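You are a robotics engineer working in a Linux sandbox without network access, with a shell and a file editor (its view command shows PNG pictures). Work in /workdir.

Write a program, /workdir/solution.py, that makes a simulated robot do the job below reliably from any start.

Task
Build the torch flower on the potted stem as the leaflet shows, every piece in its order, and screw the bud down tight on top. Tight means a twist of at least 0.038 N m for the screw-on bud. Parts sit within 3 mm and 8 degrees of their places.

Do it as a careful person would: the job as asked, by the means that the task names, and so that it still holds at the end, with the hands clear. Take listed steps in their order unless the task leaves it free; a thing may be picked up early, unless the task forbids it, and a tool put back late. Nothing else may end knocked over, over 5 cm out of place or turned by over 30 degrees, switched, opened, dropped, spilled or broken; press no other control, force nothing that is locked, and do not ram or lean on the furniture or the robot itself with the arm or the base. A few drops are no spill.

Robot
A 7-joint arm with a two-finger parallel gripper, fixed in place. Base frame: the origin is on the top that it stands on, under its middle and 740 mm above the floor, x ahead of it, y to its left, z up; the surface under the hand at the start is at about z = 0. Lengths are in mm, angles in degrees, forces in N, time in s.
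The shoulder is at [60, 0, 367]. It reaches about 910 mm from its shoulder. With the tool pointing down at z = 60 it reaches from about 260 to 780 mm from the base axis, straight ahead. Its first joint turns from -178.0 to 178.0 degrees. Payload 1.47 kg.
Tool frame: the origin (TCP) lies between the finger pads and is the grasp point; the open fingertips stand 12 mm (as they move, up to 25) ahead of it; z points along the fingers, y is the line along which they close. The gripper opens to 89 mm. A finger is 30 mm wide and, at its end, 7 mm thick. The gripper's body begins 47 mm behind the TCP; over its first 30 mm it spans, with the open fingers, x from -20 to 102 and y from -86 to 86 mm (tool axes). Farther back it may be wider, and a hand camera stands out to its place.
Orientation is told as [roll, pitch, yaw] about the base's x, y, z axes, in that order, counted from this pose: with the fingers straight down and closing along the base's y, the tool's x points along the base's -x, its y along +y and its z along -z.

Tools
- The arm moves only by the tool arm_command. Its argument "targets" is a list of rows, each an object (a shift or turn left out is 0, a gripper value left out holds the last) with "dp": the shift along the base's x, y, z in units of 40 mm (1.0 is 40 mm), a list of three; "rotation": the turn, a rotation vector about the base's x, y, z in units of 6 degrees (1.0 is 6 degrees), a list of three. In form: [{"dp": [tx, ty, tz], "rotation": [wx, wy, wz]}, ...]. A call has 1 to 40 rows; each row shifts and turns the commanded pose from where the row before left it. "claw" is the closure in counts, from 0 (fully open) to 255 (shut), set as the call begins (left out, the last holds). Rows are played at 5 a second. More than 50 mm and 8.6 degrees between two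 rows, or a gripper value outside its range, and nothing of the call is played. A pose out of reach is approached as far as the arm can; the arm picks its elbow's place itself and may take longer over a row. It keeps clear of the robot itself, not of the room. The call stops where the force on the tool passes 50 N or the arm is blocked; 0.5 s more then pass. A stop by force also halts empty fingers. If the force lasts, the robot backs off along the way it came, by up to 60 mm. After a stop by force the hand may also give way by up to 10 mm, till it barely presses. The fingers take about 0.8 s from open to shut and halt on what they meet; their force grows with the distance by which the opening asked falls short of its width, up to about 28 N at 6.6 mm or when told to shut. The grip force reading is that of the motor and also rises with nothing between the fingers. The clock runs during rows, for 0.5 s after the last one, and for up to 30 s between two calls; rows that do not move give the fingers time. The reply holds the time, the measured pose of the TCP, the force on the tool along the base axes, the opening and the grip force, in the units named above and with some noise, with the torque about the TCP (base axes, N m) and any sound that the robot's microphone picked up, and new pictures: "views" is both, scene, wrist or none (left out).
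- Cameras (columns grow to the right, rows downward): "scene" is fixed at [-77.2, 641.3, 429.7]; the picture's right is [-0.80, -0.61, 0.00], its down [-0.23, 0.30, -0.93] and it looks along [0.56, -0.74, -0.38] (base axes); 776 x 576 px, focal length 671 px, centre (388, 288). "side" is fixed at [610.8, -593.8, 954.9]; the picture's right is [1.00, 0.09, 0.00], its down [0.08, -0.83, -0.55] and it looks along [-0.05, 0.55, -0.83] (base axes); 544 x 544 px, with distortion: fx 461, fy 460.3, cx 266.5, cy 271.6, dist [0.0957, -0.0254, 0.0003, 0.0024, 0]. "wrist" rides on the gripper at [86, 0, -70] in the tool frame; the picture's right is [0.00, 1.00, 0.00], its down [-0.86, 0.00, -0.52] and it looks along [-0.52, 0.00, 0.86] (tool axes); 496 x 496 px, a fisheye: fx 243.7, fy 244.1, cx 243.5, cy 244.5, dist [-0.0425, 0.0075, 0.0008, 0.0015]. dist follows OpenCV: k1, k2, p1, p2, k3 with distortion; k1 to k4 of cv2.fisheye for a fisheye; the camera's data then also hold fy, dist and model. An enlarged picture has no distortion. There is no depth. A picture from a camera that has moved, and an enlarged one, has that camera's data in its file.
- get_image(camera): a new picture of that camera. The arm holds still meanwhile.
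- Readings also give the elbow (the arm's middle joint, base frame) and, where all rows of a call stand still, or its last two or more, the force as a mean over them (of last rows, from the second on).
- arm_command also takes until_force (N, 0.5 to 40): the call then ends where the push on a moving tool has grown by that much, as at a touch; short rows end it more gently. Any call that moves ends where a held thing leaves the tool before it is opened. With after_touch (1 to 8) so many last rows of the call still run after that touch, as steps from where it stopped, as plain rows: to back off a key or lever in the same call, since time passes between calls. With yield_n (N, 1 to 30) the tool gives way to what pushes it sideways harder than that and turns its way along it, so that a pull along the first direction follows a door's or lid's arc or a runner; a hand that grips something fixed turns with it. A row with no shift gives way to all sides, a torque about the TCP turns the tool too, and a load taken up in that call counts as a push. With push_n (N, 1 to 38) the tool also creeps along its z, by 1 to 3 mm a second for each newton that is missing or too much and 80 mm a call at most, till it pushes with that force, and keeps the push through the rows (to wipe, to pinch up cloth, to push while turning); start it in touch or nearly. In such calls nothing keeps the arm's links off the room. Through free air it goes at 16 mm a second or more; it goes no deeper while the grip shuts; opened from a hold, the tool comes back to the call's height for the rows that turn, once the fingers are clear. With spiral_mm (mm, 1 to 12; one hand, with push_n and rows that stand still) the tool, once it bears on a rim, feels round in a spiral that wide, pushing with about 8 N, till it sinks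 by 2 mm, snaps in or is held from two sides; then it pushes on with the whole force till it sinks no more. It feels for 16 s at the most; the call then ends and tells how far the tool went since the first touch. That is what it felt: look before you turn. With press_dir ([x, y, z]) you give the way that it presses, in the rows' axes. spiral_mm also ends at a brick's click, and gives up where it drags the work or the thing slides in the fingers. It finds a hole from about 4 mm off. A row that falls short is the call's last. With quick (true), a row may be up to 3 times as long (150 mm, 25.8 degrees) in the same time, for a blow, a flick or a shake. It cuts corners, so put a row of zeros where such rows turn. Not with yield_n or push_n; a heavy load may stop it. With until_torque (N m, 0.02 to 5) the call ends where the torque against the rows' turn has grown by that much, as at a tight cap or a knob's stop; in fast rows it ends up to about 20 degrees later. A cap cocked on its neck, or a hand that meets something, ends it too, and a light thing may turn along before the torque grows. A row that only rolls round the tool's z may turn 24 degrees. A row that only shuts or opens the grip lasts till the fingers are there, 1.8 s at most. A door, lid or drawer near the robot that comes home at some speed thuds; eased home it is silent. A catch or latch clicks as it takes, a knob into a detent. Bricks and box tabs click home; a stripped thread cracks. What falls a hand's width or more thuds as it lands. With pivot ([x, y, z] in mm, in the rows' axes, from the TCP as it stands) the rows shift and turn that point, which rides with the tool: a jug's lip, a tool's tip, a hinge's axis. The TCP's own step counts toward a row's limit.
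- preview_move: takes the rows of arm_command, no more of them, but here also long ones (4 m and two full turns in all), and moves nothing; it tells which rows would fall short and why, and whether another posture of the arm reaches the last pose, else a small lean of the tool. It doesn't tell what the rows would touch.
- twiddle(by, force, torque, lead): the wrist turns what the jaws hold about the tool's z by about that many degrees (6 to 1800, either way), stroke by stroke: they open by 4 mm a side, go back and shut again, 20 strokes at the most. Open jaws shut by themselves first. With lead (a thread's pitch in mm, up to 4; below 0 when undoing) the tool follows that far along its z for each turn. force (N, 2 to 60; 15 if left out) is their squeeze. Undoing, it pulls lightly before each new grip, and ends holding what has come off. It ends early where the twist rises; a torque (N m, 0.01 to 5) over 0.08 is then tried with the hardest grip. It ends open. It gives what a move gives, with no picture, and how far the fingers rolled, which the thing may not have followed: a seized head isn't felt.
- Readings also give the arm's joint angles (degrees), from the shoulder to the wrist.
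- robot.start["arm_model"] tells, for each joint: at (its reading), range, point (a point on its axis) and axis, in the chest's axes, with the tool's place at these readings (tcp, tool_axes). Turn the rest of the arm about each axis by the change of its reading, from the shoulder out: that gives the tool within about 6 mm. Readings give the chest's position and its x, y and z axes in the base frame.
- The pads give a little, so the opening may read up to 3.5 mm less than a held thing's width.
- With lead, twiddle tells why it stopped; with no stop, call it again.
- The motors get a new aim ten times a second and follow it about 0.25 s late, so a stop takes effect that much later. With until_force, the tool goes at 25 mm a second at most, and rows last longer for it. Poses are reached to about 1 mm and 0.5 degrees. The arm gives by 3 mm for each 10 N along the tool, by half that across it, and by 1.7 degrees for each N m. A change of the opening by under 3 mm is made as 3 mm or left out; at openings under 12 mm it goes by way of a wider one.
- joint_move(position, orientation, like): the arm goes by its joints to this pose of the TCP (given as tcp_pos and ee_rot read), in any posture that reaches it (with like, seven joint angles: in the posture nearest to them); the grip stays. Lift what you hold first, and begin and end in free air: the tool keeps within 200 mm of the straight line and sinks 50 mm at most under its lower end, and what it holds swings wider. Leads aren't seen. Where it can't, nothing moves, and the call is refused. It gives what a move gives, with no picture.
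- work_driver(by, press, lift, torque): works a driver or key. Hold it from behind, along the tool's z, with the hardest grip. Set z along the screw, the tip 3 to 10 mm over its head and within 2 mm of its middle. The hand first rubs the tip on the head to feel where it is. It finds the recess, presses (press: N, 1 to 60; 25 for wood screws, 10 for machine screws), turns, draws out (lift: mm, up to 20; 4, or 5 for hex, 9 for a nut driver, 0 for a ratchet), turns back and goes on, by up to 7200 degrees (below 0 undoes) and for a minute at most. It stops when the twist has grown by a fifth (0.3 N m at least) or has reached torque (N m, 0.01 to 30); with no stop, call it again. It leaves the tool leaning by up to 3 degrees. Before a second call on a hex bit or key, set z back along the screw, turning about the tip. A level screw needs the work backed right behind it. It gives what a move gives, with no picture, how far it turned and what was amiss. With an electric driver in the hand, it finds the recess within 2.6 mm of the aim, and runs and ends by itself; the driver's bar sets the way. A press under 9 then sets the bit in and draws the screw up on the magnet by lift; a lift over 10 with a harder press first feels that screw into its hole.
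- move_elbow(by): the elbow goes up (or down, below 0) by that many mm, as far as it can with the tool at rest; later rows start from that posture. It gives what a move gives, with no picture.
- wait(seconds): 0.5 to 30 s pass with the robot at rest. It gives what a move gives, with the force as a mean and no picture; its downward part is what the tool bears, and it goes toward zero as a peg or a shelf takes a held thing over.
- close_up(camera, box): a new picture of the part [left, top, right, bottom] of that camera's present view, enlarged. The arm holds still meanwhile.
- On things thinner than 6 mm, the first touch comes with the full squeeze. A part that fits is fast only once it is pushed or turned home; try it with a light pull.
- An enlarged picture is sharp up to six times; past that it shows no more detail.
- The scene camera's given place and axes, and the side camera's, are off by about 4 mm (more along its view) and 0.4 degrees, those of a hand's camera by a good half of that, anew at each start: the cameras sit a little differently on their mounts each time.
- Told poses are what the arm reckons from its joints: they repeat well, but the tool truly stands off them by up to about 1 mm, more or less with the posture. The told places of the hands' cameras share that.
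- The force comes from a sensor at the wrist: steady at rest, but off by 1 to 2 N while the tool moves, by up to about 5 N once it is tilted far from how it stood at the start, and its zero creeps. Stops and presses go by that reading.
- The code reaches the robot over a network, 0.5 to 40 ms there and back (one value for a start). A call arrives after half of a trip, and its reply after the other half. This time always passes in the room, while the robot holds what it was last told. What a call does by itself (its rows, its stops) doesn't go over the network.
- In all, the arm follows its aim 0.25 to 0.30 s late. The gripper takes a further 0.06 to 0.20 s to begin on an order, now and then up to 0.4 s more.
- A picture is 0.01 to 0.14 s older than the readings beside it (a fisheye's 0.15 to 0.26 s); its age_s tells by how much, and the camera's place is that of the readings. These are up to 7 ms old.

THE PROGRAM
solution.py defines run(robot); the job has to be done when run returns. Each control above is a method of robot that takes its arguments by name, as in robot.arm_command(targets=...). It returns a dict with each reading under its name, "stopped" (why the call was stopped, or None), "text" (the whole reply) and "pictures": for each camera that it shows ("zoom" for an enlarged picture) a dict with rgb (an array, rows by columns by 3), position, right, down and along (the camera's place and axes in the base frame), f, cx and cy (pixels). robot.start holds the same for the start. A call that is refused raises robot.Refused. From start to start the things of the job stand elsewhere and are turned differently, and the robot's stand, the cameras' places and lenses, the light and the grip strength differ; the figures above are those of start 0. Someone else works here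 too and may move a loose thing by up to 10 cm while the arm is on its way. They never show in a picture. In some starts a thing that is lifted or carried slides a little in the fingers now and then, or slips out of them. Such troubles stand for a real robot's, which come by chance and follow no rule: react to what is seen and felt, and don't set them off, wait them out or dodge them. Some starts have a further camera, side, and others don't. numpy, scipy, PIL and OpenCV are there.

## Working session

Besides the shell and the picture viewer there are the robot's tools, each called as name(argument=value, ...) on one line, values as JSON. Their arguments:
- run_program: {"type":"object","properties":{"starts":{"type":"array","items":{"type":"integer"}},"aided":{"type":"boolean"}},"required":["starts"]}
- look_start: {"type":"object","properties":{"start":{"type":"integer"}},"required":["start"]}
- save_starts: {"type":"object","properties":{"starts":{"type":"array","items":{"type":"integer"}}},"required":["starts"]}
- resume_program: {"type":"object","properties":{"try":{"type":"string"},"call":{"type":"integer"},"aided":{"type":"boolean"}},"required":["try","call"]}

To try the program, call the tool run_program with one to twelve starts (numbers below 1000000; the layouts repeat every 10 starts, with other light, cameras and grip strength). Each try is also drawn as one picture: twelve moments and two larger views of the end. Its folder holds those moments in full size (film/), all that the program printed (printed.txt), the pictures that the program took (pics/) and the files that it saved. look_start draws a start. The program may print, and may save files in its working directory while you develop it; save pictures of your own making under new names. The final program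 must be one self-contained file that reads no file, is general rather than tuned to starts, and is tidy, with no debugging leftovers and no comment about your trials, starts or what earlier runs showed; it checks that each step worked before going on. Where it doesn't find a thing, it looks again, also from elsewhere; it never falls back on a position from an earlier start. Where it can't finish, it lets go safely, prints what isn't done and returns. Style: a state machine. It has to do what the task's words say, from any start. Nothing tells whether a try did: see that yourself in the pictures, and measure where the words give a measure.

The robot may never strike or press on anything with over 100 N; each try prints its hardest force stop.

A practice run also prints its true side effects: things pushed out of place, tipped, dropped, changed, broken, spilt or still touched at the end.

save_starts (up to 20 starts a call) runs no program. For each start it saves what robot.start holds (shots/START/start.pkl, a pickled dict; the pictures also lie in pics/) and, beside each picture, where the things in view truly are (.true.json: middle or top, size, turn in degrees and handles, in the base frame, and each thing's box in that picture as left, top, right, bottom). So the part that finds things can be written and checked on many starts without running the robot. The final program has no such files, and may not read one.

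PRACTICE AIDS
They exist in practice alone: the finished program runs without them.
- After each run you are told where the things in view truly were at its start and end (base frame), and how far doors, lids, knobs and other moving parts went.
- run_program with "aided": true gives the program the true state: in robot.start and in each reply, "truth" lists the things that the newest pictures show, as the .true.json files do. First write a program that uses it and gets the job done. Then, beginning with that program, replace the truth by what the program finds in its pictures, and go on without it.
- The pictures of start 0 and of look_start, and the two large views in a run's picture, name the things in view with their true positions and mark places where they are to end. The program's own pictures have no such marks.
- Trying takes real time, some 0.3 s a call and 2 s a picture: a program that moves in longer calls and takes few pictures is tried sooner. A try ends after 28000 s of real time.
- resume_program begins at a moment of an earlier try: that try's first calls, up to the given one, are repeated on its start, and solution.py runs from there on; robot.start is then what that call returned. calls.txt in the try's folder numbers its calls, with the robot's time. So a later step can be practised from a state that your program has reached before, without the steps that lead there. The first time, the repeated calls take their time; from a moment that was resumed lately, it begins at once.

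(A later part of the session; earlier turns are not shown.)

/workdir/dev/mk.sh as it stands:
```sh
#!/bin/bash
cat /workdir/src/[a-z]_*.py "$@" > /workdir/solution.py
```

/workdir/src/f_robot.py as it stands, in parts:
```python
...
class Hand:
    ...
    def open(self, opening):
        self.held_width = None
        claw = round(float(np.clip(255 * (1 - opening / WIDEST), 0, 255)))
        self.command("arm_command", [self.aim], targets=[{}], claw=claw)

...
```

```bash
cd /workdir && cat src/g_job.py | head -520
```

```text
# ---------------------------------------------------------------------------------------------
# The job, as a state machine.
# ---------------------------------------------------------------------------------------------

State = enum.Enum("State", "SURVEY CHOOSE SEARCH REACH PICK CARRY THREAD RELEASE INSPECT ADJUST "
                           "SET_DOWN SCREW REGRIP STROKE TIGHTEN RECOVER FINISH GIVE_UP END")

MOST_PLANS, MOST_SURVEYS, MOST_PROBES, MOST_STROKES = 12, 7, 12, 36
YAW_TOLERANCES = (3.2, 4, 5, 6, 7)  # what passes after no, one, two ... adjustments
HEIGHT_TOLERANCE = 2.5
BUD_ENTRY, BUD_GRIP, BUD_OPENING, BUD_PRESS = 5.0, 276.0, 36.0, 1.3
FREE_RUN, WRIST_TRAVEL = 6 * 360 - 35.0, 115.0  # the turn before the bud begins to bear; the stroke
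BEARING_TWIST, TIGHT_TWIST, MOST_TWIST = 0.025, 0.065, 0.09


def station(bearing, radius, lean, height=316.0):
    """A pose from which the hand camera looks down on the table."""
    return pose(BASE) @ turn(UP, bearing) @ pose((radius, 0, height)) @ tool_axes(180, lean)


def upright_fit(spread, rise=0.01):
    """The spread for a thing that stands upright."""
    return 0.01, 0.01, 0.01, spread, spread, rise


class Feeler:
    """Where the stem may be, as seen from where it was thought to be, while a bore feels for it."""

    SLIDES, ENTERS = 0.6, 1.8

    def __init__(self, least_known):
        self.places = lattice(np.arange(-4.5, 4.6, 0.3), np.arange(-4.5, 4.6, 0.3), [0])
        along = self.places @ least_known
        spread = norm(self.places) ** 2 - 0.6 * along ** 2
        self.belief = (1 + spread / 0.5) ** -2.5

    def likeliest(self, radius):
        near = above(-norm(self.places[:, None] - self.places), -radius, 0.8)
        return self.places[(near @ self.belief).argmax()]

    def stopped(self, offset, entered):
        """Takes note of a try that met the stem's tip, or entered and caught on its side."""
        off = norm(self.places[:, :2] - offset[:2])
        missed = above(off, self.ENTERS, 1.0)
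        self.belief *= 0.02 + (above(off, self.SLIDES, 0.7) * (1 - missed) if entered else missed)


def upright(where):
    """A nearly upright pose without its tilt."""
    return placed(turn(UP, heading(where)), where[:3, 3])


class Job:
    def __init__(self, robot):
        self.hand = Hand(robot)
        self.fixed = np.zeros((2 * Ground.COUNT,) * 2, np.float32)
        self.pot, self.loose, self.stack, self.facing = None, [], [], 0.0
        self.plan = self.chosen = self.held = self.on_stem = self.last_seen = self.fault = None
        self.tried, self.plans_made, self.surveys, self.adjustments = [], 0, 0, 0
        self.strokes, self.turned, self.unloaded, self.tight = 0, 0.0, 0.0, False

    def run(self, state=State.SURVEY):
        while state is not State.END:
            try:
                state = getattr(self, state.name.lower())()
            except Slipped:
                state = self.after_slip()
            except (Blocked, self.hand.robot.Refused):
                state = {State.GIVE_UP: State.FINISH, State.FINISH: State.END}.get(state, State.RECOVER)

    # What is known -------------------------------------------------------------------------

    @property
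    def kind(self):
        return LEAFLET[len(self.stack)][0]

    @property
    def level(self):
        return SOIL + sum(kind.rise for kind, _ in LEAFLET[:len(self.stack)])

    def plant(self, stem=True):
        if self.pot is None:
            return []
        own = [Thing(POT, self.pot)]
        if stem:
            own += [Thing(STEM, self.pot)] + [self.on_stem] * bool(self.on_stem)
        return own + [Thing(thing.kind, self.pot @ thing.pose) for thing in self.stack]

    def room(self, without=None, stem=True, snug=False):
        return Room(self.fixed, self.plant(stem) + [t for t in self.loose if t is not without], snug)

    def seats(self):
        """Every pose on the stem that is right for the piece in turn; the bow sets the facing."""
        kind, yaw = LEAFLET[len(self.stack)]
        level = STEM_TOP - BUD_ENTRY if kind is BUD else self.level
        return raised(self.pot, level) @ turn(UP, self.facing + yaw) @ spins(MOSS if kind is BOW else kind)

    def nearest_seat(self, where):
        seats = self.seats()
        if len(seats) > 9:
            return placed(upright(where), seats[0, :3, 3])
        return seats[angle_between(seats, where).argmin()]

    def go(self, target, like=None):
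        if like is None:
            like = self.hand.arm.postures(target[None])[0][0]
        if self.hand.held_width:
            self.hand.travel(target, like, self.room(), carry(self.held, self.kind.points[::9]))
        else:
            self.hand.travel(target, like, self.room())

    def next_piece(self, placed_thing):
        self.stack.append(Thing(placed_thing.kind, inverse(self.pot) @ placed_thing.pose))
        self.on_stem, self.last_seen, self.tried, self.plans_made, self.adjustments = None, None, [], 0, 0
        return State.CHOOSE

    # Finding things ------------------------------------------------------------------------

    def scan(self, stations, around=None):
        """Wide pictures from the stations, and enlarged ones of what looks like parts."""
        wide, tiles = [], []
        self.hand.open(0)
        for target in stations:
            try:
                self.go(target)
            except Blocked:
                continue
            wide.append(self.hand.look())
            if self.pot is None:
                self.hand.lens.learn_cast(wide)
            known = self.plant() * bool(self.stack) + self.loose
            tiles += [self.hand.look_at(*tile) for tile in worth_enlarging(wide[-1], known, around)]
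        return wide, tiles

    def missing(self):
        kinds = [kind for kind, _ in LEAFLET[len(self.stack):]]
        for thing in self.loose:
            kinds.remove(thing.kind)
        return sorted(kinds, key=lambda kind: -kind.extent)

    def take_stock(self, views, around=None):
        for kind in self.missing():
            found = find_part(kind, views, self.plant() + self.loose, around,
                              0.6 if self.surveys < 3 else 0.5)
            if found:
                self.loose.append(found)

    def survey(self):
        """Looks over the whole table for the pot, the parts and what is in the way."""
        self.surveys += 1
        if self.surveys > MOST_SURVEYS:
            return self.fail("the pot or a part was not found")
        side = 1 if self.surveys % 2 else -1
        outer = [station(side * b, 412, 28) for b in np.arange(105, -106, -35) - 9 * (self.surveys // 2 % 2)]
        inner = [station(side * b, 360, -8) for b in np.arange(-88, 89, 35) + 7 * (self.surveys % 3 - 1)]
        wide, tiles = self.scan(outer + inner)
        ground = Ground(wide)
        if not self.find_pot(ground, tiles + wide):
            return State.SURVEY
        if not self.hand.lens.calibrated and not self.calibrate(tiles):
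            return State.SURVEY
        self.take_stock(tiles)
        self.fixed = Room.fixtures(ground.furniture(), ground.boards(tiles), self.plant() + self.loose)
        return State.CHOOSE

    def find_pot(self, ground, views):
        """Tells whether the pot shows anywhere; under the flower, only a little of it does."""
        best, enough = None, 0.3
        for guess in [self.pot] * bool(self.stack) + list(ground.pots()):
            flower = [Thing(thing.kind, guess @ thing.pose) for thing in self.stack]
            fit = Fit(POT, guess, closest(views, guess[:3, 3] + 30 * UP)[:8], 6, upright_fit(10), flower)
            if fit.match > enough:
                best, enough = fit, fit.match + 0.15 * (guess is self.pot)
        if best:
            self.pot = pose((*best.pose[:2, 3], 0))
        return best is not None

    def calibrate(self, tiles):
        """Looks at the stem and the pot from three sides, to learn where the camera sits."""
        hand, (soil, tip) = self.hand, self.pot[:3, 3] + np.outer((SOIL, STEM_TOP), UP)
        pots, stems = closest(tiles, soil)[:8], []
        hand.open(WIDEST)
        for side in (60, 180, 300):
            self.go(placed(tool_axes(azimuth(tip) + side, 0), tip + 45 * UP))
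            stems.append(hand.look_at(tip - 6 * UP, 14))
            pots.append(hand.look_at(soil, 55))
        self.pot = calibrate(hand.lens, self.pot, [(POT, v) for v in pots] + [(STEM, v) for v in stems])
        tops = [Fit(stem_above(210), self.pot, [view], 1.5, upright_fit(0.3)) for view in stems]
        hand.lens.calibrated = min(top.match for top in tops) > 0.4
        if not hand.lens.calibrated:
            hand.lens.seat = np.eye(4)
        return hand.lens.calibrated

    def search(self):
        """Looks from nearby for a part that is not where it was, and then everywhere."""
        around, self.last_seen = self.last_seen, None
        if around is None:
            return State.SURVEY
        radius = norm((around - BASE)[:2])
        reach = np.clip(radius, 340, 520)
        lean = np.clip(24 + (radius - reach) / 12, 8, 40)
        stations = [station(azimuth(around) + side, reach, lean, 290) for side in (-16, 0, 16)]
        self.take_stock(self.scan(stations, around)[1], around)
        return State.CHOOSE

    def lose(self, thing):
        self.loose, self.last_seen = [t for t in self.loose if t is not thing], thing.middle
        return State.SEARCH

    # Taking a part -------------------------------------------------------------------------

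    def choose(self):
        """Plans the grasp of the piece that is next on the leaflet."""
        self.plans_made += 1
        if self.plans_made > MOST_PLANS:
            return self.fail("it could not be put on the stem")
        things = [thing for thing in self.loose if thing.kind is self.kind]
        if not things:
            return State.SEARCH
        plans = [(Planner(self.hand.arm, self.seats(), self.room(thing), self.room(thing, False),
                          self.tried, False).best(thing), thing) for thing in things]
        self.plan, self.chosen = min(plans, key=lambda p: p[0].cost if p[0] else math.inf)
        for snug in (False, True):
            self.plan = self.plan or plan_aside(self.hand.arm, self.room(self.chosen, snug=snug),
                                                self.chosen, self.tried)
        return State.REACH if self.plan else self.lose(self.chosen)

    def reach(self):
        """Goes near the part and makes sure that it still lies as planned."""
        plan = self.plan
        self.tried.append(plan.pick)
        self.hand.open(plan.jaws.opening)
        self.go(backed_off(plan.pick), plan.over_pick)
        self.tried.pop()
        view = self.hand.look_at(plan.thing.middle, self.kind.extent + 12)
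        others = [thing for thing in self.loose if thing is not self.chosen]
        fit = Fit(self.kind, plan.thing.pose, [view], 4, (2, 2, 3, 2, 2, 0.5), others)
        shift, angle = misfit(self.kind, plan.thing.pose, fit.pose)
        if fit.match < 0.4 or shift > 3.5 or angle > 8:
            return self.lose(self.chosen)
        plan.pick = shifted(plan.pick, fit.middle - plan.thing.middle)
        plan.thing = fit
        return State.PICK

    def take(self, plan):
        """Feels its way onto the part and grips it; leaves it be if that does not go as planned."""
        hand = self.hand
        hand.move(backed_off(plan.pick))
        hand.feel([(plan.pick @ pose((0, 0, -9)), 5), (raised(plan.pick, -0.6), 1.5)])
        if distance(hand.tool, plan.pick) < 3.5 and hand.grip(plan.jaws.width, self.kind.soft):
            self.held = inverse(hand.tool) @ plan.thing.pose
            self.held[1, 3] -= carry(self.held, self.kind.middle[None])[0, 1]
            return True
        self.tried.append(plan.pick)
        hand.let_go(plan.jaws.opening)
        return False

    def pick(self):
        hand, plan = self.hand, self.plan
        if not self.take(plan):
            return self.lose(self.chosen)
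        self.loose.remove(self.chosen)
        self.tried.append(plan.pick)
        lifted = raised(hand.tool, 14)
        if hand.feel([(lifted, 4)], 12):
            return State.SET_DOWN
        if under_plate(np.concatenate([plan.thing.points, carry(lifted, plan.jaws.skin)])):
            hand.move(backed_off(lifted), step=15)
        if plan.to_stem:
            return State.CARRY
        plan.thing = Thing(self.kind, plan.home @ self.held)
        plan.pick, plan.over_pick = plan.home, plan.over_home
        return State.SET_DOWN

    def set_down(self):
        """Lays the part back where it came from, or where the arm stands if it cannot get there."""
        hand, plan = self.hand, self.plan
        if distance(hand.tool, plan.pick) > 30:
            with contextlib.suppress(Blocked):
                self.go(raised(backed_off(plan.pick), 25), plan.over_pick)
                hand.feel([(raised(plan.pick, 25), 5)])
        part = Thing(self.kind, hand.aim @ self.held)
        hand.feel([(raised(hand.aim, plan.thing.points[:, 2].min() - part.points[:, 2].min()), 2)])
        part = Thing(self.kind, hand.tool @ self.held)
        hand.let_go(plan.jaws.opening)
        return self.lose(part)

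    # Putting it on the stem ----------------------------------------------------------------

    def see_held(self):
        """Measures how the part lies between the fingers; tells whether it was made out."""
        kind = self.kind.squeezed(self.held[1, :3], self.hand.opening)
        view = self.hand.look_at(Thing(kind, self.hand.tool @ self.held).middle, kind.extent + 14)
        about = pose((0, 0, tip_reach(self.hand.opening) - 4))
        best = Fit(kind, view.tool @ self.held, [view], 3, (2, 4, 6, 0.8, 1, 0.8), frame=view.tool)
        enough = best.match + 0.15
        for swung, slid in itertools.product((0, 14, -14, 30, -30), (0, 6, 12)):
            if best.match > 0.85:
                break
            guess = pose((0, 0, slid)) @ about @ turn(EY, swung) @ inverse(about) @ self.held
            fit = Fit(kind, view.tool @ guess, [view], 4, (2, 6, 6, 2.5, 1, 2.5), frame=view.tool)
            best = fit if fit.match > max(enough, best.match) else best
        self.held = inverse(view.tool) @ best.pose
        return best.match > 0.4

    def home(self):
        """The tool's pose that has the held part on its seat."""
        return self.nearest_seat(self.plan.home @ self.held) @ inverse(self.held)

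    def beside(self, tool, side):
        """A pose over the stem, just so far off that neither hand nor part hides the stem's top."""
        load, eye = carry(self.held, self.kind.points[::3]), CAMERA[:3, 3]
        shaft = self.pot[:3, 3] + lattice([-4, 4], [-4, 4], STEM_TOP - np.arange(0, 26, 5))
        offsets = lattice(side * np.arange(90 if self.kind is SLEEVE else 30, 110, 6), np.arange(-120, 121, 15))
        offsets = offsets[norm(offsets).argsort()] @ [tool[:3, 1], np.cross(tool[:3, 1], UP)]
        poses = shifted(aloft(tool, np.concatenate([self.plan.jaws.skin, load])), offsets)
        joints, reached = self.hand.arm.solve(poses, self.plan.over_home)
        for there in poses[reached & (self.hand.arm.strain(joints) < 3)]:
            seen = carry(inverse(there), shaft)
            if not (behind_hand(seen, self.hand.opening).any()
                    or (unit(seen - eye) @ unit(load - eye).T).max() > 0.9995):
                return there
        return poses[0]

    def carry(self):
        """Brings the part over the stem, and measures both as they stand."""
        hand = self.hand
        tip = self.pot[:3, 3] + (STEM_TOP - 10) * UP
        self.go(self.beside(self.plan.home, 1), self.plan.over_home)
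        views = [hand.look_at(tip, 20)]
        if not self.see_held() or angle_between(self.home(), self.plan.home) > 40:
            return State.SET_DOWN
        hand.move(self.beside(self.home(), -1), rest=1)
        views.append(hand.look_at(tip, 20))
        stem = Fit(stem_above(max(self.level + 2, 210)), self.pot, views, 5, upright_fit(4, 0.5))
        if stem.match < 0.5:
            self.set_down()
            return State.SURVEY
        self.pot = pose((*stem.pose[:2, 3], 0))
        return State.THREAD

    def thread(self):
        """Feels for the stem with the bore, then slides the part down as far as the hand can go."""
        hand, is_bud = self.hand, self.kind is BUD
        feeler = Feeler(unit(hand.tool[:3, 0] * (1, 1, 0)))
        seat_level, clear, entered = self.seats()[0, 2, 3], STEM_TOP + 5, False
        for _ in range(MOST_PROBES):
            line = shifted(self.home(), feeler.likeliest(Feeler.ENTERS if is_bud else Feeler.SLIDES))
            lowest = max(0, STEM_TOP - self.level - stem_room(self.held, hand.opening),
                         0.5 - self.room(stem=False).hand_gap(line[None], self.plan.jaws.skin)[0])
            ready = raised(line, clear - seat_level)
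            past = raised(line, -2 if is_bud else np.clip(seat_level + lowest - STEM_TOP, -17, -6)
                          + STEM_TOP - seat_level)
            hand.move(raised(ready, max(0, hand.aim[2, 3] - ready[2, 3])), ready, rest=not entered)
            caught = hand.feel([(past, 1.6)], 3.5)
            base = (hand.tool @ self.held)[:3, 3]
            entered = base[2] < STEM_TOP - 3.4
            if not caught or (entered and is_bud):
                break
            feeler.stopped(base - self.pot[:3, 3], entered)
            clear = base[2] + 2.5 if entered else STEM_TOP + 5
            hand.move(raised(hand.aim, clear - base[2]), rest=not entered)
            if not entered and not self.see_held():
                return State.SET_DOWN
        if not entered:
            return State.SET_DOWN
        self.on_stem = Thing(self.kind, self.home() @ self.held)
        if not caught and not is_bud:
            end = raised(line, min(lowest, hand.aim[2, 3] - line[2, 3]))
            hand.feel([(raised(end, min(5, hand.aim[2, 3] - end[2, 3])), 5), (end, 1.2)], 5)
        return State.RELEASE

    def release(self):
        self.last_seen = self.hand.tool[:3, 3]
        self.on_stem = Thing(self.kind, self.nearest_seat(self.hand.tool @ self.held))
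        self.hand.let_go(self.plan.jaws.opening)
        return State.INSPECT

    def see_on_stem(self):
        """The piece in turn as it sits on the stem, or None if it is not there."""
        kind, seat, hand = self.kind, self.on_stem.pose, self.hand
        hand.level = CARRY_LEVEL + 35 * (kind is BUD)
        hand.rise(hand_skin(hand.opening))
        hand.open(WIDEST)
        views = []
        over = station(azimuth(seat[:3, 3]), norm((seat[:3, 3] - BASE)[:2]) - 25, 15, 290)
        over = raised(over, hand.level - CARRY_LEVEL)
        self.go(shifted(over, 55 * over[:3, 1]))
        views.append(hand.look_at(self.on_stem.middle, kind.extent + 14))
        hand.move(shifted(over, -55 * over[:3, 1]), rest=1)
        views.append(hand.look_at(self.on_stem.middle, kind.extent + 14))
        period = 360 / kind.folds if kind.folds else 1
        yaws = sorted(np.arange(-period / 2, period / 2, 12) + period / 2 % 12, key=abs) if kind.folds else [0]
        best = None
        for rise, yaw in itertools.product((0, 7), yaws):
            fit = Fit(kind, raised(seat, rise) @ turn(UP, yaw), views, 4, (3, 3, 12, 0.8, 0.8, 3))
            best = max(best or fit, fit, key=lambda fit: fit.match)
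            if best.match > 0.8:
                break
        return best if best.match > 0.5 else None

    def inspect(self):
        """Checks that the piece is on the stem, down on the one before and rightly turned."""
        found = self.on_stem = self.see_on_stem()
        if found is None:
            self.hand.level = CARRY_LEVEL
            return State.SEARCH
        seat = self.nearest_seat(found.pose)
        if self.kind is BUD:
            return State.FINISH if self.tight and found.pose[2, 3] < self.level + 3 else State.SCREW
        if (abs(wrap(heading(found.pose) - heading(seat))) > YAW_TOLERANCES[self.adjustments]
                or found.pose[2, 3] - seat[2, 3] > HEIGHT_TOLERANCE):
            if self.adjustments + 1 == len(YAW_TOLERANCES):
                return self.fail("it does not sit right on the stem")
            return State.ADJUST
        if self.kind is BOW:
            self.facing = heading(seat)
        return self.next_piece(Thing(self.kind, placed(upright(found.pose), seat[:3, 3])))

    def adjust(self):
        """Takes the piece again where it sits, and turns it or presses it to its place."""
        hand, seat = self.hand, self.nearest_seat(self.on_stem.pose)
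        self.adjustments += 1
        rise = self.on_stem.pose[2, 3] - seat[2, 3]
        thing = Thing(self.kind, placed(upright(self.on_stem.pose),
                                        seat[:3, 3] + rise * (rise > HEIGHT_TOLERANCE) * UP))
        room = self.room(stem=False)
        plan = Planner(hand.arm, seat[None], room, room, self.tried, True).best(thing)
        if plan is None:
            self.adjustments = len(YAW_TOLERANCES) - 1
            return State.INSPECT
        self.plan = plan
        hand.open(plan.jaws.opening)
        self.go(backed_off(plan.pick), plan.over_pick)
        if not self.take(plan):
            return State.INSPECT
        hand.pause()
        self.see_held()
        error = wrap(heading(seat) - heading(hand.tool @ self.held))
        axis = pose((hand.tool @ self.held)[:3, 3])
        turned = axis @ turn(UP, np.linspace(0, error, 2 + int(abs(error) / 3))) @ inverse(axis) @ hand.aim
        hand.feel([(tool, 3) for tool in turned]
                  + [(raised(turned[-1], seat[2, 3] - thing.pose[2, 3]), 2)], 6)
        self.see_held()
        return State.RELEASE

    # The bud, and the end ------------------------------------------------------------------

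    def screw(self):
        """Brings the open hand down over the bud, with the wrist wound back."""
        hand, axis = self.hand, self.pot[:3, 3]
        grip = placed(tool_axes(azimuth(axis) + WRIST_TRAVEL - 180, 0), axis + BUD_GRIP * UP)
        self.tight, self.strokes = False, self.strokes + 1
        if self.strokes > MOST_STROKES:
            return self.fail("it did not come tight")
        hand.open(BUD_OPENING)
        self.go(raised(grip, 45))
        return State.INSPECT if hand.feel([(grip, 5)], 3) else State.REGRIP

    def regrip(self):
        """Takes the bud anew, centred on it by sight so that the pot stays flat on the table."""
        hand = self.hand
        self.strokes += 1
        hand.open(BUD_OPENING)
        views = [hand.look_at(self.on_stem.middle, 42)]
        if hand.wrist > WRIST_TRAVEL - 35:
            hand.roll(-WRIST_TRAVEL - hand.wrist, 20)
            views.append(hand.look_at(self.on_stem.middle, 42))
        bud = Fit(BUD, upright(self.on_stem.pose), views, 4, upright_fit(3, 0.5))
        if bud.match < 0.5 or self.strokes > MOST_STROKES:
            return State.INSPECT
        self.on_stem, self.pot, hand.aim = bud, placed(self.pot, (*bud.pose[:2, 3], 0)), hand.tool
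        hand.move(placed(tool_axes(hand.back, 0), self.pot[:3, 3] + BUD_GRIP * UP), rest=1)
        self.unloaded = hand.steady_twist()
        if not hand.grip(2 * BUD.grips[0][0]):
            hand.open(BUD_OPENING)
            return State.INSPECT
        hand.move(raised(hand.aim, -BUD_PRESS))
        return State.STROKE if self.turned < FREE_RUN - 10 else State.TIGHTEN

    def stroke(self):
        """Runs the bud down the thread, as far as the wrist goes or till it begins to bear."""
        hand, start = self.hand, self.hand.back
        free = hand.roll(min(WRIST_TRAVEL - hand.wrist, FREE_RUN - self.turned), 7, 0.04)
        self.turned += (start - hand.back + 10) % 360 - 10
        return State.REGRIP if free else State.TIGHTEN

    def tighten(self):
        """Presses the pot harder on the table and turns on by small steps, measuring the twist."""
        hand, start, twists = self.hand, self.hand.back, [0.0, 0.0]
        hand.move(raised(hand.aim, -BUD_PRESS))
        for _ in range(7):
            hand.roll(2 if max(twists) > BEARING_TWIST else 4, 1)
            twists.append(hand.twist - self.unloaded)
            if np.mean(twists[-3:]) > TIGHT_TWIST or (twists[-1] > MOST_TWIST
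                                                      and twists[-2] > BEARING_TWIST):
                self.tight = True
                hand.let_go(BUD_OPENING)
                return State.INSPECT
        self.turned += wrap(start - hand.back)
        return State.REGRIP

    def after_slip(self):
        """A part that left the fingers over the stem may be on it; else it has to be found."""
        self.last_seen = (self.hand.tool @ self.held)[:3, 3]
        return State.RELEASE if norm(self.last_seen[:2] - self.pot[:2, 3]) < 15 else State.SEARCH

    def recover(self):
        """After a move that did not get through: lets go of what is held, and goes on from there."""
        self.plans_made += 1
        if self.plans_made > MOST_PLANS:
            return self.fail("the arm could not get there")
        self.hand.retreat()
        if self.hand.held_width:
            return State.RELEASE if self.on_stem else State.SET_DOWN
        if self.on_stem:
            return State.INSPECT
        return State.SURVEY if self.pot is None else State.CHOOSE
```

```bash
cd /workdir && bash dev/mk.sh dev/dbg.py && python -c "import ast;ast.parse(open('solution.py').read())" && tail -n 22 src/g_job.py && cat src/f_robot.py
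```

```text
        return State.SURVEY if self.pot is None else State.CHOOSE

    def fail(self, fault):
        self.fault = fault
        return State.GIVE_UP

    def give_up(self):
        names = ", ".join(kind.name for kind, _ in LEAFLET[len(self.stack):])
        print(f"Not done: {names}. Stopped at the {self.kind.name}: {self.fault}.")
        if self.hand.held_width:
            self.set_down()
        return State.FINISH

    def finish(self):
        """Takes the open hand up and away."""
        self.hand.rise(hand_skin(self.hand.opening))
        self.hand.open(WIDEST)
        return State.END


def run(robot):
    Job(robot).run()


# ---------------------------------------------------------------------------------------------
# Moving and looking.
# ---------------------------------------------------------------------------------------------

class Slipped(Exception):
    """What the hand held is no longer in it."""


class Blocked(Exception):
    """The tool did not get to where it was sent."""


class Hand:
    """The robot's controls, in terms of poses of the tool."""

    def __init__(self, robot):
        self.robot, self.reading, self.arm = robot, robot.start, Arm(robot.start)
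        self.lens, self.bias, self.held_width = Lens(), np.zeros(3), None
        self.fisheye = self.view(robot.start["pictures"]["wrist"])
        self.aim, self.level, self.came_from = self.tool, CARRY_LEVEL, self.joints

    @property
    def tool(self):
        axes = Rotation.from_euler("xyz", self.reading["ee_rot"], degrees=True).as_matrix()
        return pose(self.reading["tcp_pos"] + self.bias, axes @ FINGERS_DOWN)

    @property
    def joints(self):
        return np.radians(self.reading["joint angles"])

    @property
    def opening(self):
        return self.reading["grip_width"]

    @property
    def twist(self):
        return self.reading["torque"][2]

    @property
    def wrist(self):
        return self.reading["joint angles"][6]

    @property
    def back(self):
        """The heading of the hand's back, while its fingers point down."""
        return heading(self.tool @ pose(axes=FINGERS_DOWN))

    def command(self, control, course, **arguments):
        """Runs a control that should lead along a course of poses; tells whether it did."""
        reply = getattr(self.robot, control)(**arguments)
        self.came_from = self.joints
        self.reading = {**self.reading, **reply}
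        tool = self.tool
        if reply["stopped"]:
            course = np.concatenate([between(p, q, np.linspace(0, 1, 30))
                                     for p, q in zip([self.aim, *course], course)])
            course = [course[(distance(course, tool) + angle_between(course, tool)).argmin()]]
        near = distance(course[-1], tool) < 6 and angle_between(course[-1], tool) < 3
        self.aim = course[-1] if near else tool
        if self.held_width and (self.opening < 0.5 * self.held_width or "left" in str(reply["stopped"])):
            self.held_width, self.aim = None, tool
            raise Slipped
        return near and not reply["stopped"]

    def follow(self, legs, rest=0, **arguments):
        """Goes straight through legs of (pose, mm per row); tells whether it got to the end."""
        rows, aims = [], [self.aim]
        for target, step in legs:
            shift = target[:3, 3] - aims[-1][:3, 3]
            spin = np.degrees(rotation_vector(target[:3, :3] @ aims[-1][:3, :3].T))
            count = max(1, math.ceil(max(norm(shift) / step, norm(spin) / 7)))
            rows += [{"dp": (shift / count / 40).tolist(), "rotation": (spin / count / 6).tolist()}] * count
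            aims += list(between(aims[-1], target, np.arange(1, count + 1) / count))
        rows, aims = rows + [{}] * rest, aims[1:] + aims[-1:] * rest
        return all(self.command("arm_command", aims[i:i + 40], targets=rows[i:i + 40], **arguments)
                   for i in range(0, len(rows), 40))

    def move(self, *targets, step=35, rest=0):
        if not self.follow([(target, step) for target in targets], rest):
            raise Blocked

    def feel(self, legs, force=4.0):
        """Follows legs till something pushes back; tells whether something did."""
        return not self.follow(legs, until_force=force)

    def retreat(self):
        """Goes back a part of the way that the last move came."""
        course = self.arm.forward(np.linspace(self.joints, self.came_from, 9)[1:4])[0]
        self.follow([(tool, 15) for tool in course])

    def pause(self):
        self.command("wait", [self.aim], seconds=0.5)

    def steady_twist(self):
        twists = [self.twist]
        for _ in range(3):
            self.pause()
            twists.append(self.twist)
        return np.mean(twists)

    def open(self, opening):
        self.held_width = None
        claw = round(float(np.clip(255 * (1 - opening / WIDEST), 0, 255)))
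        self.command("arm_command", [self.aim], targets=[{}], claw=claw)

    def let_go(self, opening):
        self.open(opening)
        self.follow([(backed_off(self.aim), 12)])

    def grip(self, width, gently=False):
        """Closes the fingers; tells whether they hold something about that wide."""
        asked = width - 6.5 if gently else 0
        self.open(asked)
        if max(width - 8, asked + 1.2) < self.opening < width + 3:
            self.held_width = self.opening
        return self.held_width is not None

    def roll(self, degrees, step, torque=None):
        """Turns about the tool's z, following the thread if it holds; tells whether it got round."""
        count = math.ceil(abs(degrees) / step)
        turns = degrees * np.arange(1, count + 1) / count
        lead = THREAD_PITCH / 360 * bool(self.held_width)
        row = {"dp": [0, 0, -lead * turns[0] / 40], "rotation": [0, 0, -turns[0] / 6]}
        return self.command("arm_command", raised(self.aim @ turn(UP, turns), -lead * turns),
                            targets=[row] * count, **({"until_torque": torque} if torque else {}))

    def rise(self, points):
        """Lifts these points of the hand, and of what it holds, over the plant."""
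        high = aloft(self.aim, points, self.level)
        if distance(high, self.aim) > 3:
            self.move(high)

    def travel(self, target, like, room, load=np.zeros((0, 3))):
        """Goes up, across over the plant and down to a pose, with the arm's posture near like."""
        points = np.concatenate([hand_skin(self.opening)[::2], load])
        high = aloft(target, points, self.level)
        self.rise(points)
        last, reached = self.arm.solve(high, like)
        if not reached:
            raise Blocked
        for joints in self.stages(self.joints, last, points, room, 3):
            self.swing(joints)
        self.move(high, target, rest=1)

    def stages(self, first, last, points, room, depth):
        """Postures on the way from first to last, so close that the tool keeps to a free course."""
        path = np.linspace(first, last, 15)
        tools = self.arm.forward(path)[0]
        places = tools[:, :3, 3]
        plain = (norm(places - np.linspace(places[0], places[-1], 15)).max() < 120
                 and places[:, 2].min() > places[[0, -1], 2].min() - 15
                 and places[:, 2].max() < places[[0, -1], 2].max() + 25
                 and room.gap(carry(tools[2:-2], points), room.wide).min() > 8
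                 and room.clears_arm(self.arm, path[2:-2]).all())
        if plain or not depth:
            return [last]
        outward = (places[7] - BASE) * (1, 1, 0)
        radius = np.clip(norm((places[[0, -1]] - BASE)[:, :2]).mean(), 390, 470)
        joints = self.arm.bent_to(path[7], BASE + radius * unit(outward) + places[[0, -1], 2].mean() * UP)
        joints = self.arm.bent_to(joints, aloft(self.arm.forward(joints)[0], points, self.level)[:3, 3])
        return (self.stages(first, joints, points, room, depth - 1)
                + self.stages(joints, last, points, room, depth - 1))

    def swing(self, joints):
        """Goes to a posture by the joints, or else along the course that these would take."""
        target = self.arm.forward(joints)[0]
        axes = target[:3, :3] @ FINGERS_DOWN
        yaw = math.degrees(math.atan2(axes[1, 0], axes[0, 0]))
        rest = turn(UP, -yaw)[:3, :3] @ axes
        orientation = np.degrees(np.arctan2(-rest[[1, 2], [2, 0]], rest[[1, 0], [1, 0]])).tolist() + [yaw]
        try:
            there = self.command("joint_move", [target], position=(target[:3, 3] - self.bias).tolist(),
                                 orientation=orientation, like=np.degrees(joints).tolist())
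        except self.robot.Refused:
            count = 2 + int(np.abs(joints - self.joints).max() / 0.1)
            course = self.arm.forward(np.linspace(self.joints, joints, count)[1:])[0]
            there = self.follow([(tool, 45) for tool in course])
        if not there:
            raise Blocked

    def view(self, picture):
        seat = pose(picture["position"], squared_up([picture[k] for k in ("right", "down", "along")]))
        tool = seat @ inverse(CAMERA)
        self.bias = tool[:3, 3] - self.reading["tcp_pos"]
        return View(picture, tool, self.opening, self.lens)

    def look(self):
        reply = self.robot.get_image(camera="wrist")
        self.reading = {**self.reading, **reply}
        return self.view(reply["pictures"]["wrist"])

    def look_at(self, point, radius):
        """An enlarged picture of the ball of that radius about a point."""
        wide = self.fisheye
        wide.tool = self.tool
        half = np.clip(1.1 * wide.focal[0] * math.asin(min(radius / norm(point - wide.eye), 0.9)), 21, 150)
        middle = np.clip(wide.project(point), half + 1, wide.size - half - 1)
        corner = np.round(middle - half).astype(int)
        reply = self.robot.close_up(camera="wrist", box=[*corner.tolist(), *(corner + int(2 * half)).tolist()])
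        self.reading = {**self.reading, **reply}
        return self.view(reply["pictures"]["zoom"])
```

```bash
cd /workdir && cat src/e_plan.py
```

```text
# ---------------------------------------------------------------------------------------------
# Planning.  Each grasp is weighed at the part and at the stem together.
# ---------------------------------------------------------------------------------------------

LEANS = np.array([-60, -45, -36, -28, -15, 0, 10, 20, 30, 38, 46, 55, 62, 70, 80, 90, 105, 120])
HEADINGS = np.arange(0, 360, 10)
SIGHT_LINE = 44.0  # the lean at which the hand camera looks along a held part's bore
APPROACH = 45.0
CARRY_LEVEL = STEM_TOP + 25
BASE = np.array([60.0, 0, 0])
PLATE = np.array([(-137, -137, 65), (137, 217, 102)], float)
COLUMNS = [(0, 0, 128, 102), (60, 0, 66, 420), (-90, 168, 36, 900)]


class Room:
    """The heights of all that the hand has to keep off, on a grid over the table.

    The plate of the robot's stand floats above the table, so things may lie under its edge.
    A snug room leaves next to no margin round the boards.
    """

    CELL = Ground.CELL / 2

    def __init__(self, fixed, things=(), snug=False):
        heights = np.maximum(fixed, cv2.dilate(np.minimum(fixed, BOARD_TOP), disc(not snug)))
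        for thing in things:
            np.maximum.at(heights, self.cells(thing.points), thing.points[:, 2])
        self.beneath = cv2.dilate(heights, disc(2))
        (x0, x1), (y0, y1) = self.cells(PLATE)
        np.maximum(heights[x0:x1 + 1, y0:y1 + 1], PLATE[1, 2], out=heights[x0:x1 + 1, y0:y1 + 1])
        self.near = cv2.dilate(heights, disc(2))
        self.wide = cv2.dilate(heights, np.ones((17, 17)))
        self.widest = np.maximum(cv2.dilate(heights, np.ones((47, 47))),
                                 cv2.dilate(fixed * (fixed >= WALL), np.ones((75, 75))))

    @classmethod
    def fixtures(cls, furniture, boards, things):
        """The grid for the furniture, the boards and the robot's own columns."""
        size = (2 * Ground.COUNT,) * 2
        steps = Ground.START + cls.CELL * np.arange(size[0])
        points = lattice(steps, steps, [0])
        heights = cv2.resize(furniture, size, interpolation=cv2.INTER_NEAREST).ravel()
        for middle, radius in [(0 * UP, 340)] + [(t.middle, t.kind.radius + 30) for t in things]:
            heights[(heights > 100) & (norm((points - middle)[:, :2]) < radius)] = 0
        for where, halves in boards:
            inside = (np.abs(carry(inverse(where), points)[:, :2]) < halves - 3).all(1)
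            heights[inside] = np.maximum(heights[inside], BOARD_TOP)
        for x, y, radius, height in COLUMNS:
            heights[norm(points - (x, y, 0)) < radius] = height
        return heights.reshape(size).astype(np.float32)

    @classmethod
    def cells(cls, points):
        cells = ((points[..., :2] - Ground.START) / cls.CELL + 0.5).astype(np.int32)
        cells = np.clip(cells, 0, 2 * Ground.COUNT - 1)
        return cells[..., 0], cells[..., 1]

    def gap(self, points, heights):
        """How high the lowest of each set of points is above what lies under it."""
        return (points[..., 2] - heights[self.cells(points)]).min(-1)

    def hand_gap(self, tools, skin):
        gaps = []
        for some in np.array_split(tools, 1 + len(tools) // 400):
            points = carry(some, skin)
            cells, z = self.cells(points), points[..., 2]
            gaps.append((z - np.where(z < PLATE[0, 2], self.beneath[cells], self.near[cells])).min(1))
        return np.concatenate(gaps)

    def clears_arm(self, arm, joints):
        return self.gap(arm.links(joints), self.widest) > 50


def stem_room(held, width):
    """How much stem may stand above the base of a held part before it meets the hand."""
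    steps = np.arange(0, 210, 3.0)
    blocked = box_gap(carry(held, steps[:, None] * UP), BODY_BOXES) < 6.5
    blocked |= box_gap(carry(held, steps[:, None] * UP), finger_boxes(width)) < 4
    return np.where(blocked.any(-1), steps[blocked.argmax(-1)], steps[-1])


class Jaws:
    """The hand as it closes on a thing of some width."""

    def __init__(self, width):
        self.width, self.opening = width, width + (9 if width < 20 else 12)
        self.skin = hand_skin(self.opening, width)


def hand_front(boxes):
    """How far the hand reaches ahead of the TCP, for each millimetre across the tool."""
    front = np.full((301, 301), -999.0)
    for (x0, y0, _), (x1, y1, z) in boxes:
        patch = front[math.floor(x0) + 149:math.ceil(x1) + 152, math.ceil(y0) + 150:math.floor(y1) + 151]
        np.maximum(patch, z, out=patch)
    return front


class Grasps(Jaws):
    """All the ways to take one grip on a part: poses of the tool in the part's frame.

    For each: its lean, the length along which the pads bear, how nearly the hand brushes
    the rest of the part (0 to 1), and how much stem may stand above the part.
    """

    def __init__(self, kind, half, low, high, headings):
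        super().__init__(2 * half)
        middle, tip = (low + high) / 2 * UP, tip_reach(self.width)
        stiff = kind.points[kind.points[:, 1] > (-7.5 if kind is BOW else -np.inf)]
        root = 7 * unit(stiff * (1, 1, 0)) + 2.5 * UP
        solid = np.concatenate([root + share * (stiff - root) for share in (0.4, 0.7, 1)])
        solid = solid[np.unique(np.round(solid / 1.7), axis=0, return_index=True)[1]]
        fronts = (hand_front(hand_boxes(self.opening, self.width + 1 + 2 * kind.soft)),
                  hand_front(hand_boxes(self.opening) + [[-2.5], [2.5]]))

        found = []
        for lean, across in itertools.product(LEANS, (-19, -15, -11, -6, 0, 6, 11, 15, 19)):
            axes = tool_axes(headings, lean)
            local = carry(inverse(axes), solid - middle) + (across, 0, 0)
            x, y = np.moveaxis(np.round(local[..., :2]).astype(int) + 150, -1, 0)
            deepest, roomy = ((front[x, y] - local[..., 2]).max(1) + 0.3 for front in fronts)
            for along in tip - np.array([-6, -3, -0.5, 1.5, 3.5, 6, 9, 14]):
                for k in np.flatnonzero(deepest < along + 2.5):
                    depth = max(along, deepest[k])
                    found.append((axes[k], (across, 0, depth), lean, min(max(roomy[k] - depth, 0) / 6, 1)))
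        axes, spots, leans, brushes = (np.array(column) for column in zip(*found))
        poses = pose(middle) @ axes @ pose(-spots)

        heights = np.linspace(low, high, 40)
        x, _, z = np.moveaxis(carry(inverse(poses), heights[:, None] * UP), -1, 0)
        inside = np.minimum(np.minimum(15 - abs(x), tip - z), (11 - abs(x) + tip - z) / 1.4)
        contact = np.mean(np.clip(inside / 1.5, 0, 1), -1) * (high - low)
        keep = contact > 1.5
        self.poses, self.leans, self.contact, self.brushes = (a[keep] for a in (poses, leans, contact, brushes))
        self.stem_room = np.concatenate([stem_room(inverse(some), self.width)
                                         for some in np.array_split(self.poses, 20)])


@functools.cache
def grasps_of(kind):
    return [Grasps(kind, *grip) for grip in kind.grips]


def azimuth(point):
    return math.degrees(math.atan2(point[1] - BASE[1], point[0] - BASE[0]))


def backed_off(tools):
    return tools @ pose((0, 0, -APPROACH))


def aloft(tools, points, level=CARRY_LEVEL):
    """The tools raised till their points pass over the stem, and drawn away from the arm's base."""
    rise = np.maximum(level - carry(tools, points)[..., 2].min(-1), 0)
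    outward = (tools[..., :3, 3] - BASE) * (1, 1, 0)
    return raised(shifted(tools, unit(outward) * np.maximum(290 - norm(outward), 0)[..., None]), rise)


def under_plate(points):
    return ((points > PLATE[0] - (4, 4, 99)) & (points < PLATE[1] + 4)).all(-1).any(-1)


def postures_over(arm, tools, highs, room):
    """Postures high over the tools from which the arm can go down and in, and the worst strain."""
    over, strain = arm.postures(highs)
    joints, descent = over, backed_off(tools) - highs
    for step in [highs + share * descent for share in (0.33, 0.67, 1)] + [tools]:
        higher = joints
        joints, reached = arm.solve(step, higher, 14)
        fine = reached & (np.abs(joints - higher).max(-1) < 0.9) & room.clears_arm(arm, joints)
        strain = np.where(fine, np.maximum(strain, arm.strain(joints)), np.inf)
    return over, np.where(room.clears_arm(arm, over), strain, np.inf)


def likeness(picks, tried):
    """A cost for poses that are like some which have not worked."""
    return sum(8 * np.exp(-(angle_between(picks, failed) / 35) ** 2) * (distance(picks, failed) < 50)
               for failed in tried)


@dataclasses.dataclass
class Plan:
    """A grasp: the tool's poses at the part and where it goes, and the arm's postures over them."""
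    cost: float
    thing: Thing
    jaws: Jaws
    pick: np.ndarray
    over_pick: np.ndarray
    home: np.ndarray
    over_home: np.ndarray
    to_stem: bool = True


def approaches(arm, room, thing, picks, skin):
    """Postures over each pick, and the strain of coming in from there (infinite: no way)."""
    hovers = backed_off(picks)
    highs = aloft(hovers, skin)
    joints, strain = postures_over(arm, picks, highs, room)
    for share in (0, 0.25, 0.5, 0.75):
        strain[room.gap(carry(hovers + share * (highs - hovers), skin), room.near) < 2] = np.inf
    strain[under_plate(thing.points[::5] + (hovers - picks)[:, None, :3, 3])] = np.inf
    return joints, strain


def roomy_place(room, thing):
    """A place on the table, not far from a part, with room all round it."""
    steps = np.arange(-300, 301, 10)
    shifts = lattice(steps, steps, [0])
    places = thing.middle * (1, 1, 0) + shifts
    merit = -0.1 * norm(shifts) - 999 * (abs(norm(places - BASE) - 460) > 150)
    for height, wanted in ((0, thing.kind.extent + 55), (60, 190)):
        free = cv2.distanceTransform(np.uint8(room.near <= height), cv2.DIST_L2, 5) * Room.CELL
        merit += np.minimum(free[room.cells(places)], wanted)
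    return places[merit.argmax()]


def pinch_spots(thing):
    """Where level jaws bear evenly on a part, across its middle or an end: (cost, back, place, width)."""
    for back in np.arange(0, 360, 5):
        frame = placed(tool_axes(back, 0), thing.middle)
        local = carry(inverse(frame), thing.points)
        for x in (0, local[:, 0].min())[:1 + (thing.kind.extent > 40)]:
            band = local[abs(local[:, 0] - x) < 15]
            low, high = band[:, 1].min(), band[:, 1].max()
            one, other = (band[abs(band[:, 1] - end) < 1] for end in (low, high))
            skew = norm(one[:, None, ::2] - other[:, ::2]).min()
            if 12 < high - low < WIDEST - 13 and skew < 4:
                place = carry(frame, (one.mean(0) + other.mean(0))[None] / 2)[0]
                yield skew + abs(x) / 10, back, place, high - low


def pinches(room, thing, leans):
    """Ways to pinch a part however it lies: (cost, jaws, lean, the tool's pose)."""
    on_pad = lattice((0, -5, 5, -9, 9, -11.5, 11.5, -13, 13), [0], (14, 9, 5, 3, 1.5))
    depths = np.minimum(15 - abs(on_pad[:, 0]), on_pad[:, 2])
    for cost, back, place, width in pinch_spots(thing):
        jaws = Jaws(width)
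        boxes = hand_boxes(jaws.opening, width + 2)
        for lean in leans:
            tools = placed(tool_axes(back, lean), place) @ pose(on_pad - (0, 0, tip_reach(width)))
            free = np.flatnonzero(room.hand_gap(tools, jaws.skin) > 0.6)
            for i in free[np.argsort(-depths[free])]:
                if box_gap(carry(inverse(tools[i]), thing.points[::4]), boxes).min() > 0:
                    yield cost + 15 / depths[i] + abs(lean) / 40, jaws, lean, tools[i]
                    break


def plan_aside(arm, room, thing, tried):
    """The best pinch that takes a part to a roomy place, and rights it if it is upside down."""
    upside_down = tilt(thing.pose) > 115 and not thing.kind.two_way
    leans = (60, 52, 44) if upside_down else (0, 12, 25, 40, 55, -12, -25, -40)
    options = [(cost + likeness(pick, tried), jaws, lean, pick)
               for cost, jaws, lean, pick in pinches(room, thing, leans)]
    place, best, yaws = roomy_place(room, thing), None, np.arange(-135, 181, 45)
    for cost, jaws, lean, pick in sorted(options, key=lambda option: option[0]):
        if best and cost + 2 > best.cost:
            break
        rolled = turn(pick[:3, 1], -(lean + 55) * upside_down) @ pose(-thing.middle)
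        lowest = min(carry(rolled, thing.points)[:, 2].min(), carry(rolled @ pick, jaws.skin)[:, 2].min() - 1)
        homes = pose(place - lowest * UP) @ turn(UP, yaws) @ rolled @ pick
        joints, strain = approaches(arm, room, thing, np.concatenate([pick[None], homes]), jaws.skin)
        costs = cost + strain[0] + strain[1:] + abs(yaws) / 90 + upside_down * tilt(rolled @ thing.pose) / 8
        i = costs.argmin()
        if costs[i] < (best.cost if best else np.inf):
            best = Plan(costs[i], thing, jaws, pick, joints[0], homes[i], joints[1 + i], False)
    return best


class Planner:
    """Finds the best way to bring a part to any of its seats on the stem.

    room holds all but the part itself; stack_room also leaves out the stem.
    tried are poses of the tool that have not worked.
    """

    def __init__(self, arm, seats, room, stack_room, tried, on_stem):
        self.arm, self.seats, self.room, self.stack_room = arm, seats, room, stack_room
        self.tried, self.on_stem = tried, on_stem
        self.level, self.fall_cost = seats[0, 2, 3], 0.04 if len(seats) > 9 else 0.12
        tools = placed(tool_axes(HEADINGS[:, None], LEANS), seats[0, :3, 3] + 22 * UP)
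        self.joints, self.strain = postures_over(
            arm, tools, raised(tools, CARRY_LEVEL - self.level), stack_room)

    def best(self, thing):
        starts = thing.pose @ flips(thing.kind)[:1 if self.on_stem else 2]
        best = None
        for start, grasps in itertools.product(starts, grasps_of(thing.kind)):
            costs, homes, over_homes = self.weigh(thing.kind, start, grasps)
            order = np.argsort(costs)[:np.isfinite(costs).sum()]
            for batch in np.array_split(order, 1 + len(order) // 1000):
                if not len(batch) or (best and costs[batch[0]] + 0.5 > best.cost):
                    break
                for i, more, joints in self.feasible(Thing(thing.kind, start), grasps, batch, homes):
                    if not best or costs[i] + more < best.cost:
                        best = Plan(costs[i] + more, Thing(thing.kind, start), grasps,
                                    start @ grasps.poses[i], joints, homes[i], over_homes[i])
        return best

    def drops(self, grasps):
        return np.maximum(0, STEM_TOP - self.level - grasps.stem_room)

    def weigh(self, kind, start, grasps):
        """Each grasp's cost before obstacles, with its best pose and posture at the stem."""
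        sideways = grasps.poses[:, :3, 1] @ np.swapaxes(self.seats[:, :3, :3], 1, 2)
        backs = np.round(np.degrees(np.arctan2(-sideways[..., 0], sideways[..., 1])) / 10)
        backs, leans = backs.astype(int) % 36, np.searchsorted(LEANS, grasps.leans)
        seat = self.strain[backs, leans].argmin(0)
        cells = backs[seat, np.arange(len(seat))], leans
        picks, drops = start @ grasps.poses, self.drops(grasps)
        costs = (self.strain[cells] + 22 / grasps.contact + self.fall_cost * drops + (drops > 3)
                 + ((180 - tilt(picks)) / 50) ** 2 + (picks[:, 2, 1] / 0.26) ** 2
                 + (9 if kind.soft else 3) * np.sin(np.radians(grasps.leans - SIGHT_LINE)) ** 2
                 + (grasps.leans / 90) ** 2 + 2 * grasps.brushes + (grasps.leans < -10) * (6 if kind is BUD else 1))
        costs[(tilt(picks) < 100) | (drops > (0 if self.on_stem else STEM_TOP - self.level - 3))] = np.inf
        return costs + likeness(picks, self.tried), self.seats[seat] @ grasps.poses, self.joints[cells]

    def feasible(self, thing, grasps, batch, homes):
        """Those of a batch that the room and the arm allow, with their added cost and posture."""
        picks = thing.pose @ grasps.poses[batch]
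        gaps = self.room.hand_gap(picks, grasps.skin)
        free = np.flatnonzero(gaps > 0.6)
        ways = np.round(picks[free, :3, 1:3].reshape(-1, 6) * 8)
        alike = np.unique(np.c_[ways, gaps[free] > 1.8], axis=0, return_index=True)[1]
        batch, picks, gaps = batch[free[alike]], picks[free[alike]], gaps[free[alike]]
        if not len(batch):
            return []
        joints, costs = approaches(self.arm, self.room, thing, picks, grasps.skin)
        short = 0.6 - self.stack_room.hand_gap(
            raised(homes[batch], self.drops(grasps)[batch]), grasps.skin)
        costs[short > (0 if self.on_stem else 60)] = np.inf
        costs += 1.2 / gaps + self.fall_cost * np.maximum(short, 0)
        return [option for option in zip(batch, costs, joints) if option[1] < np.inf]
```

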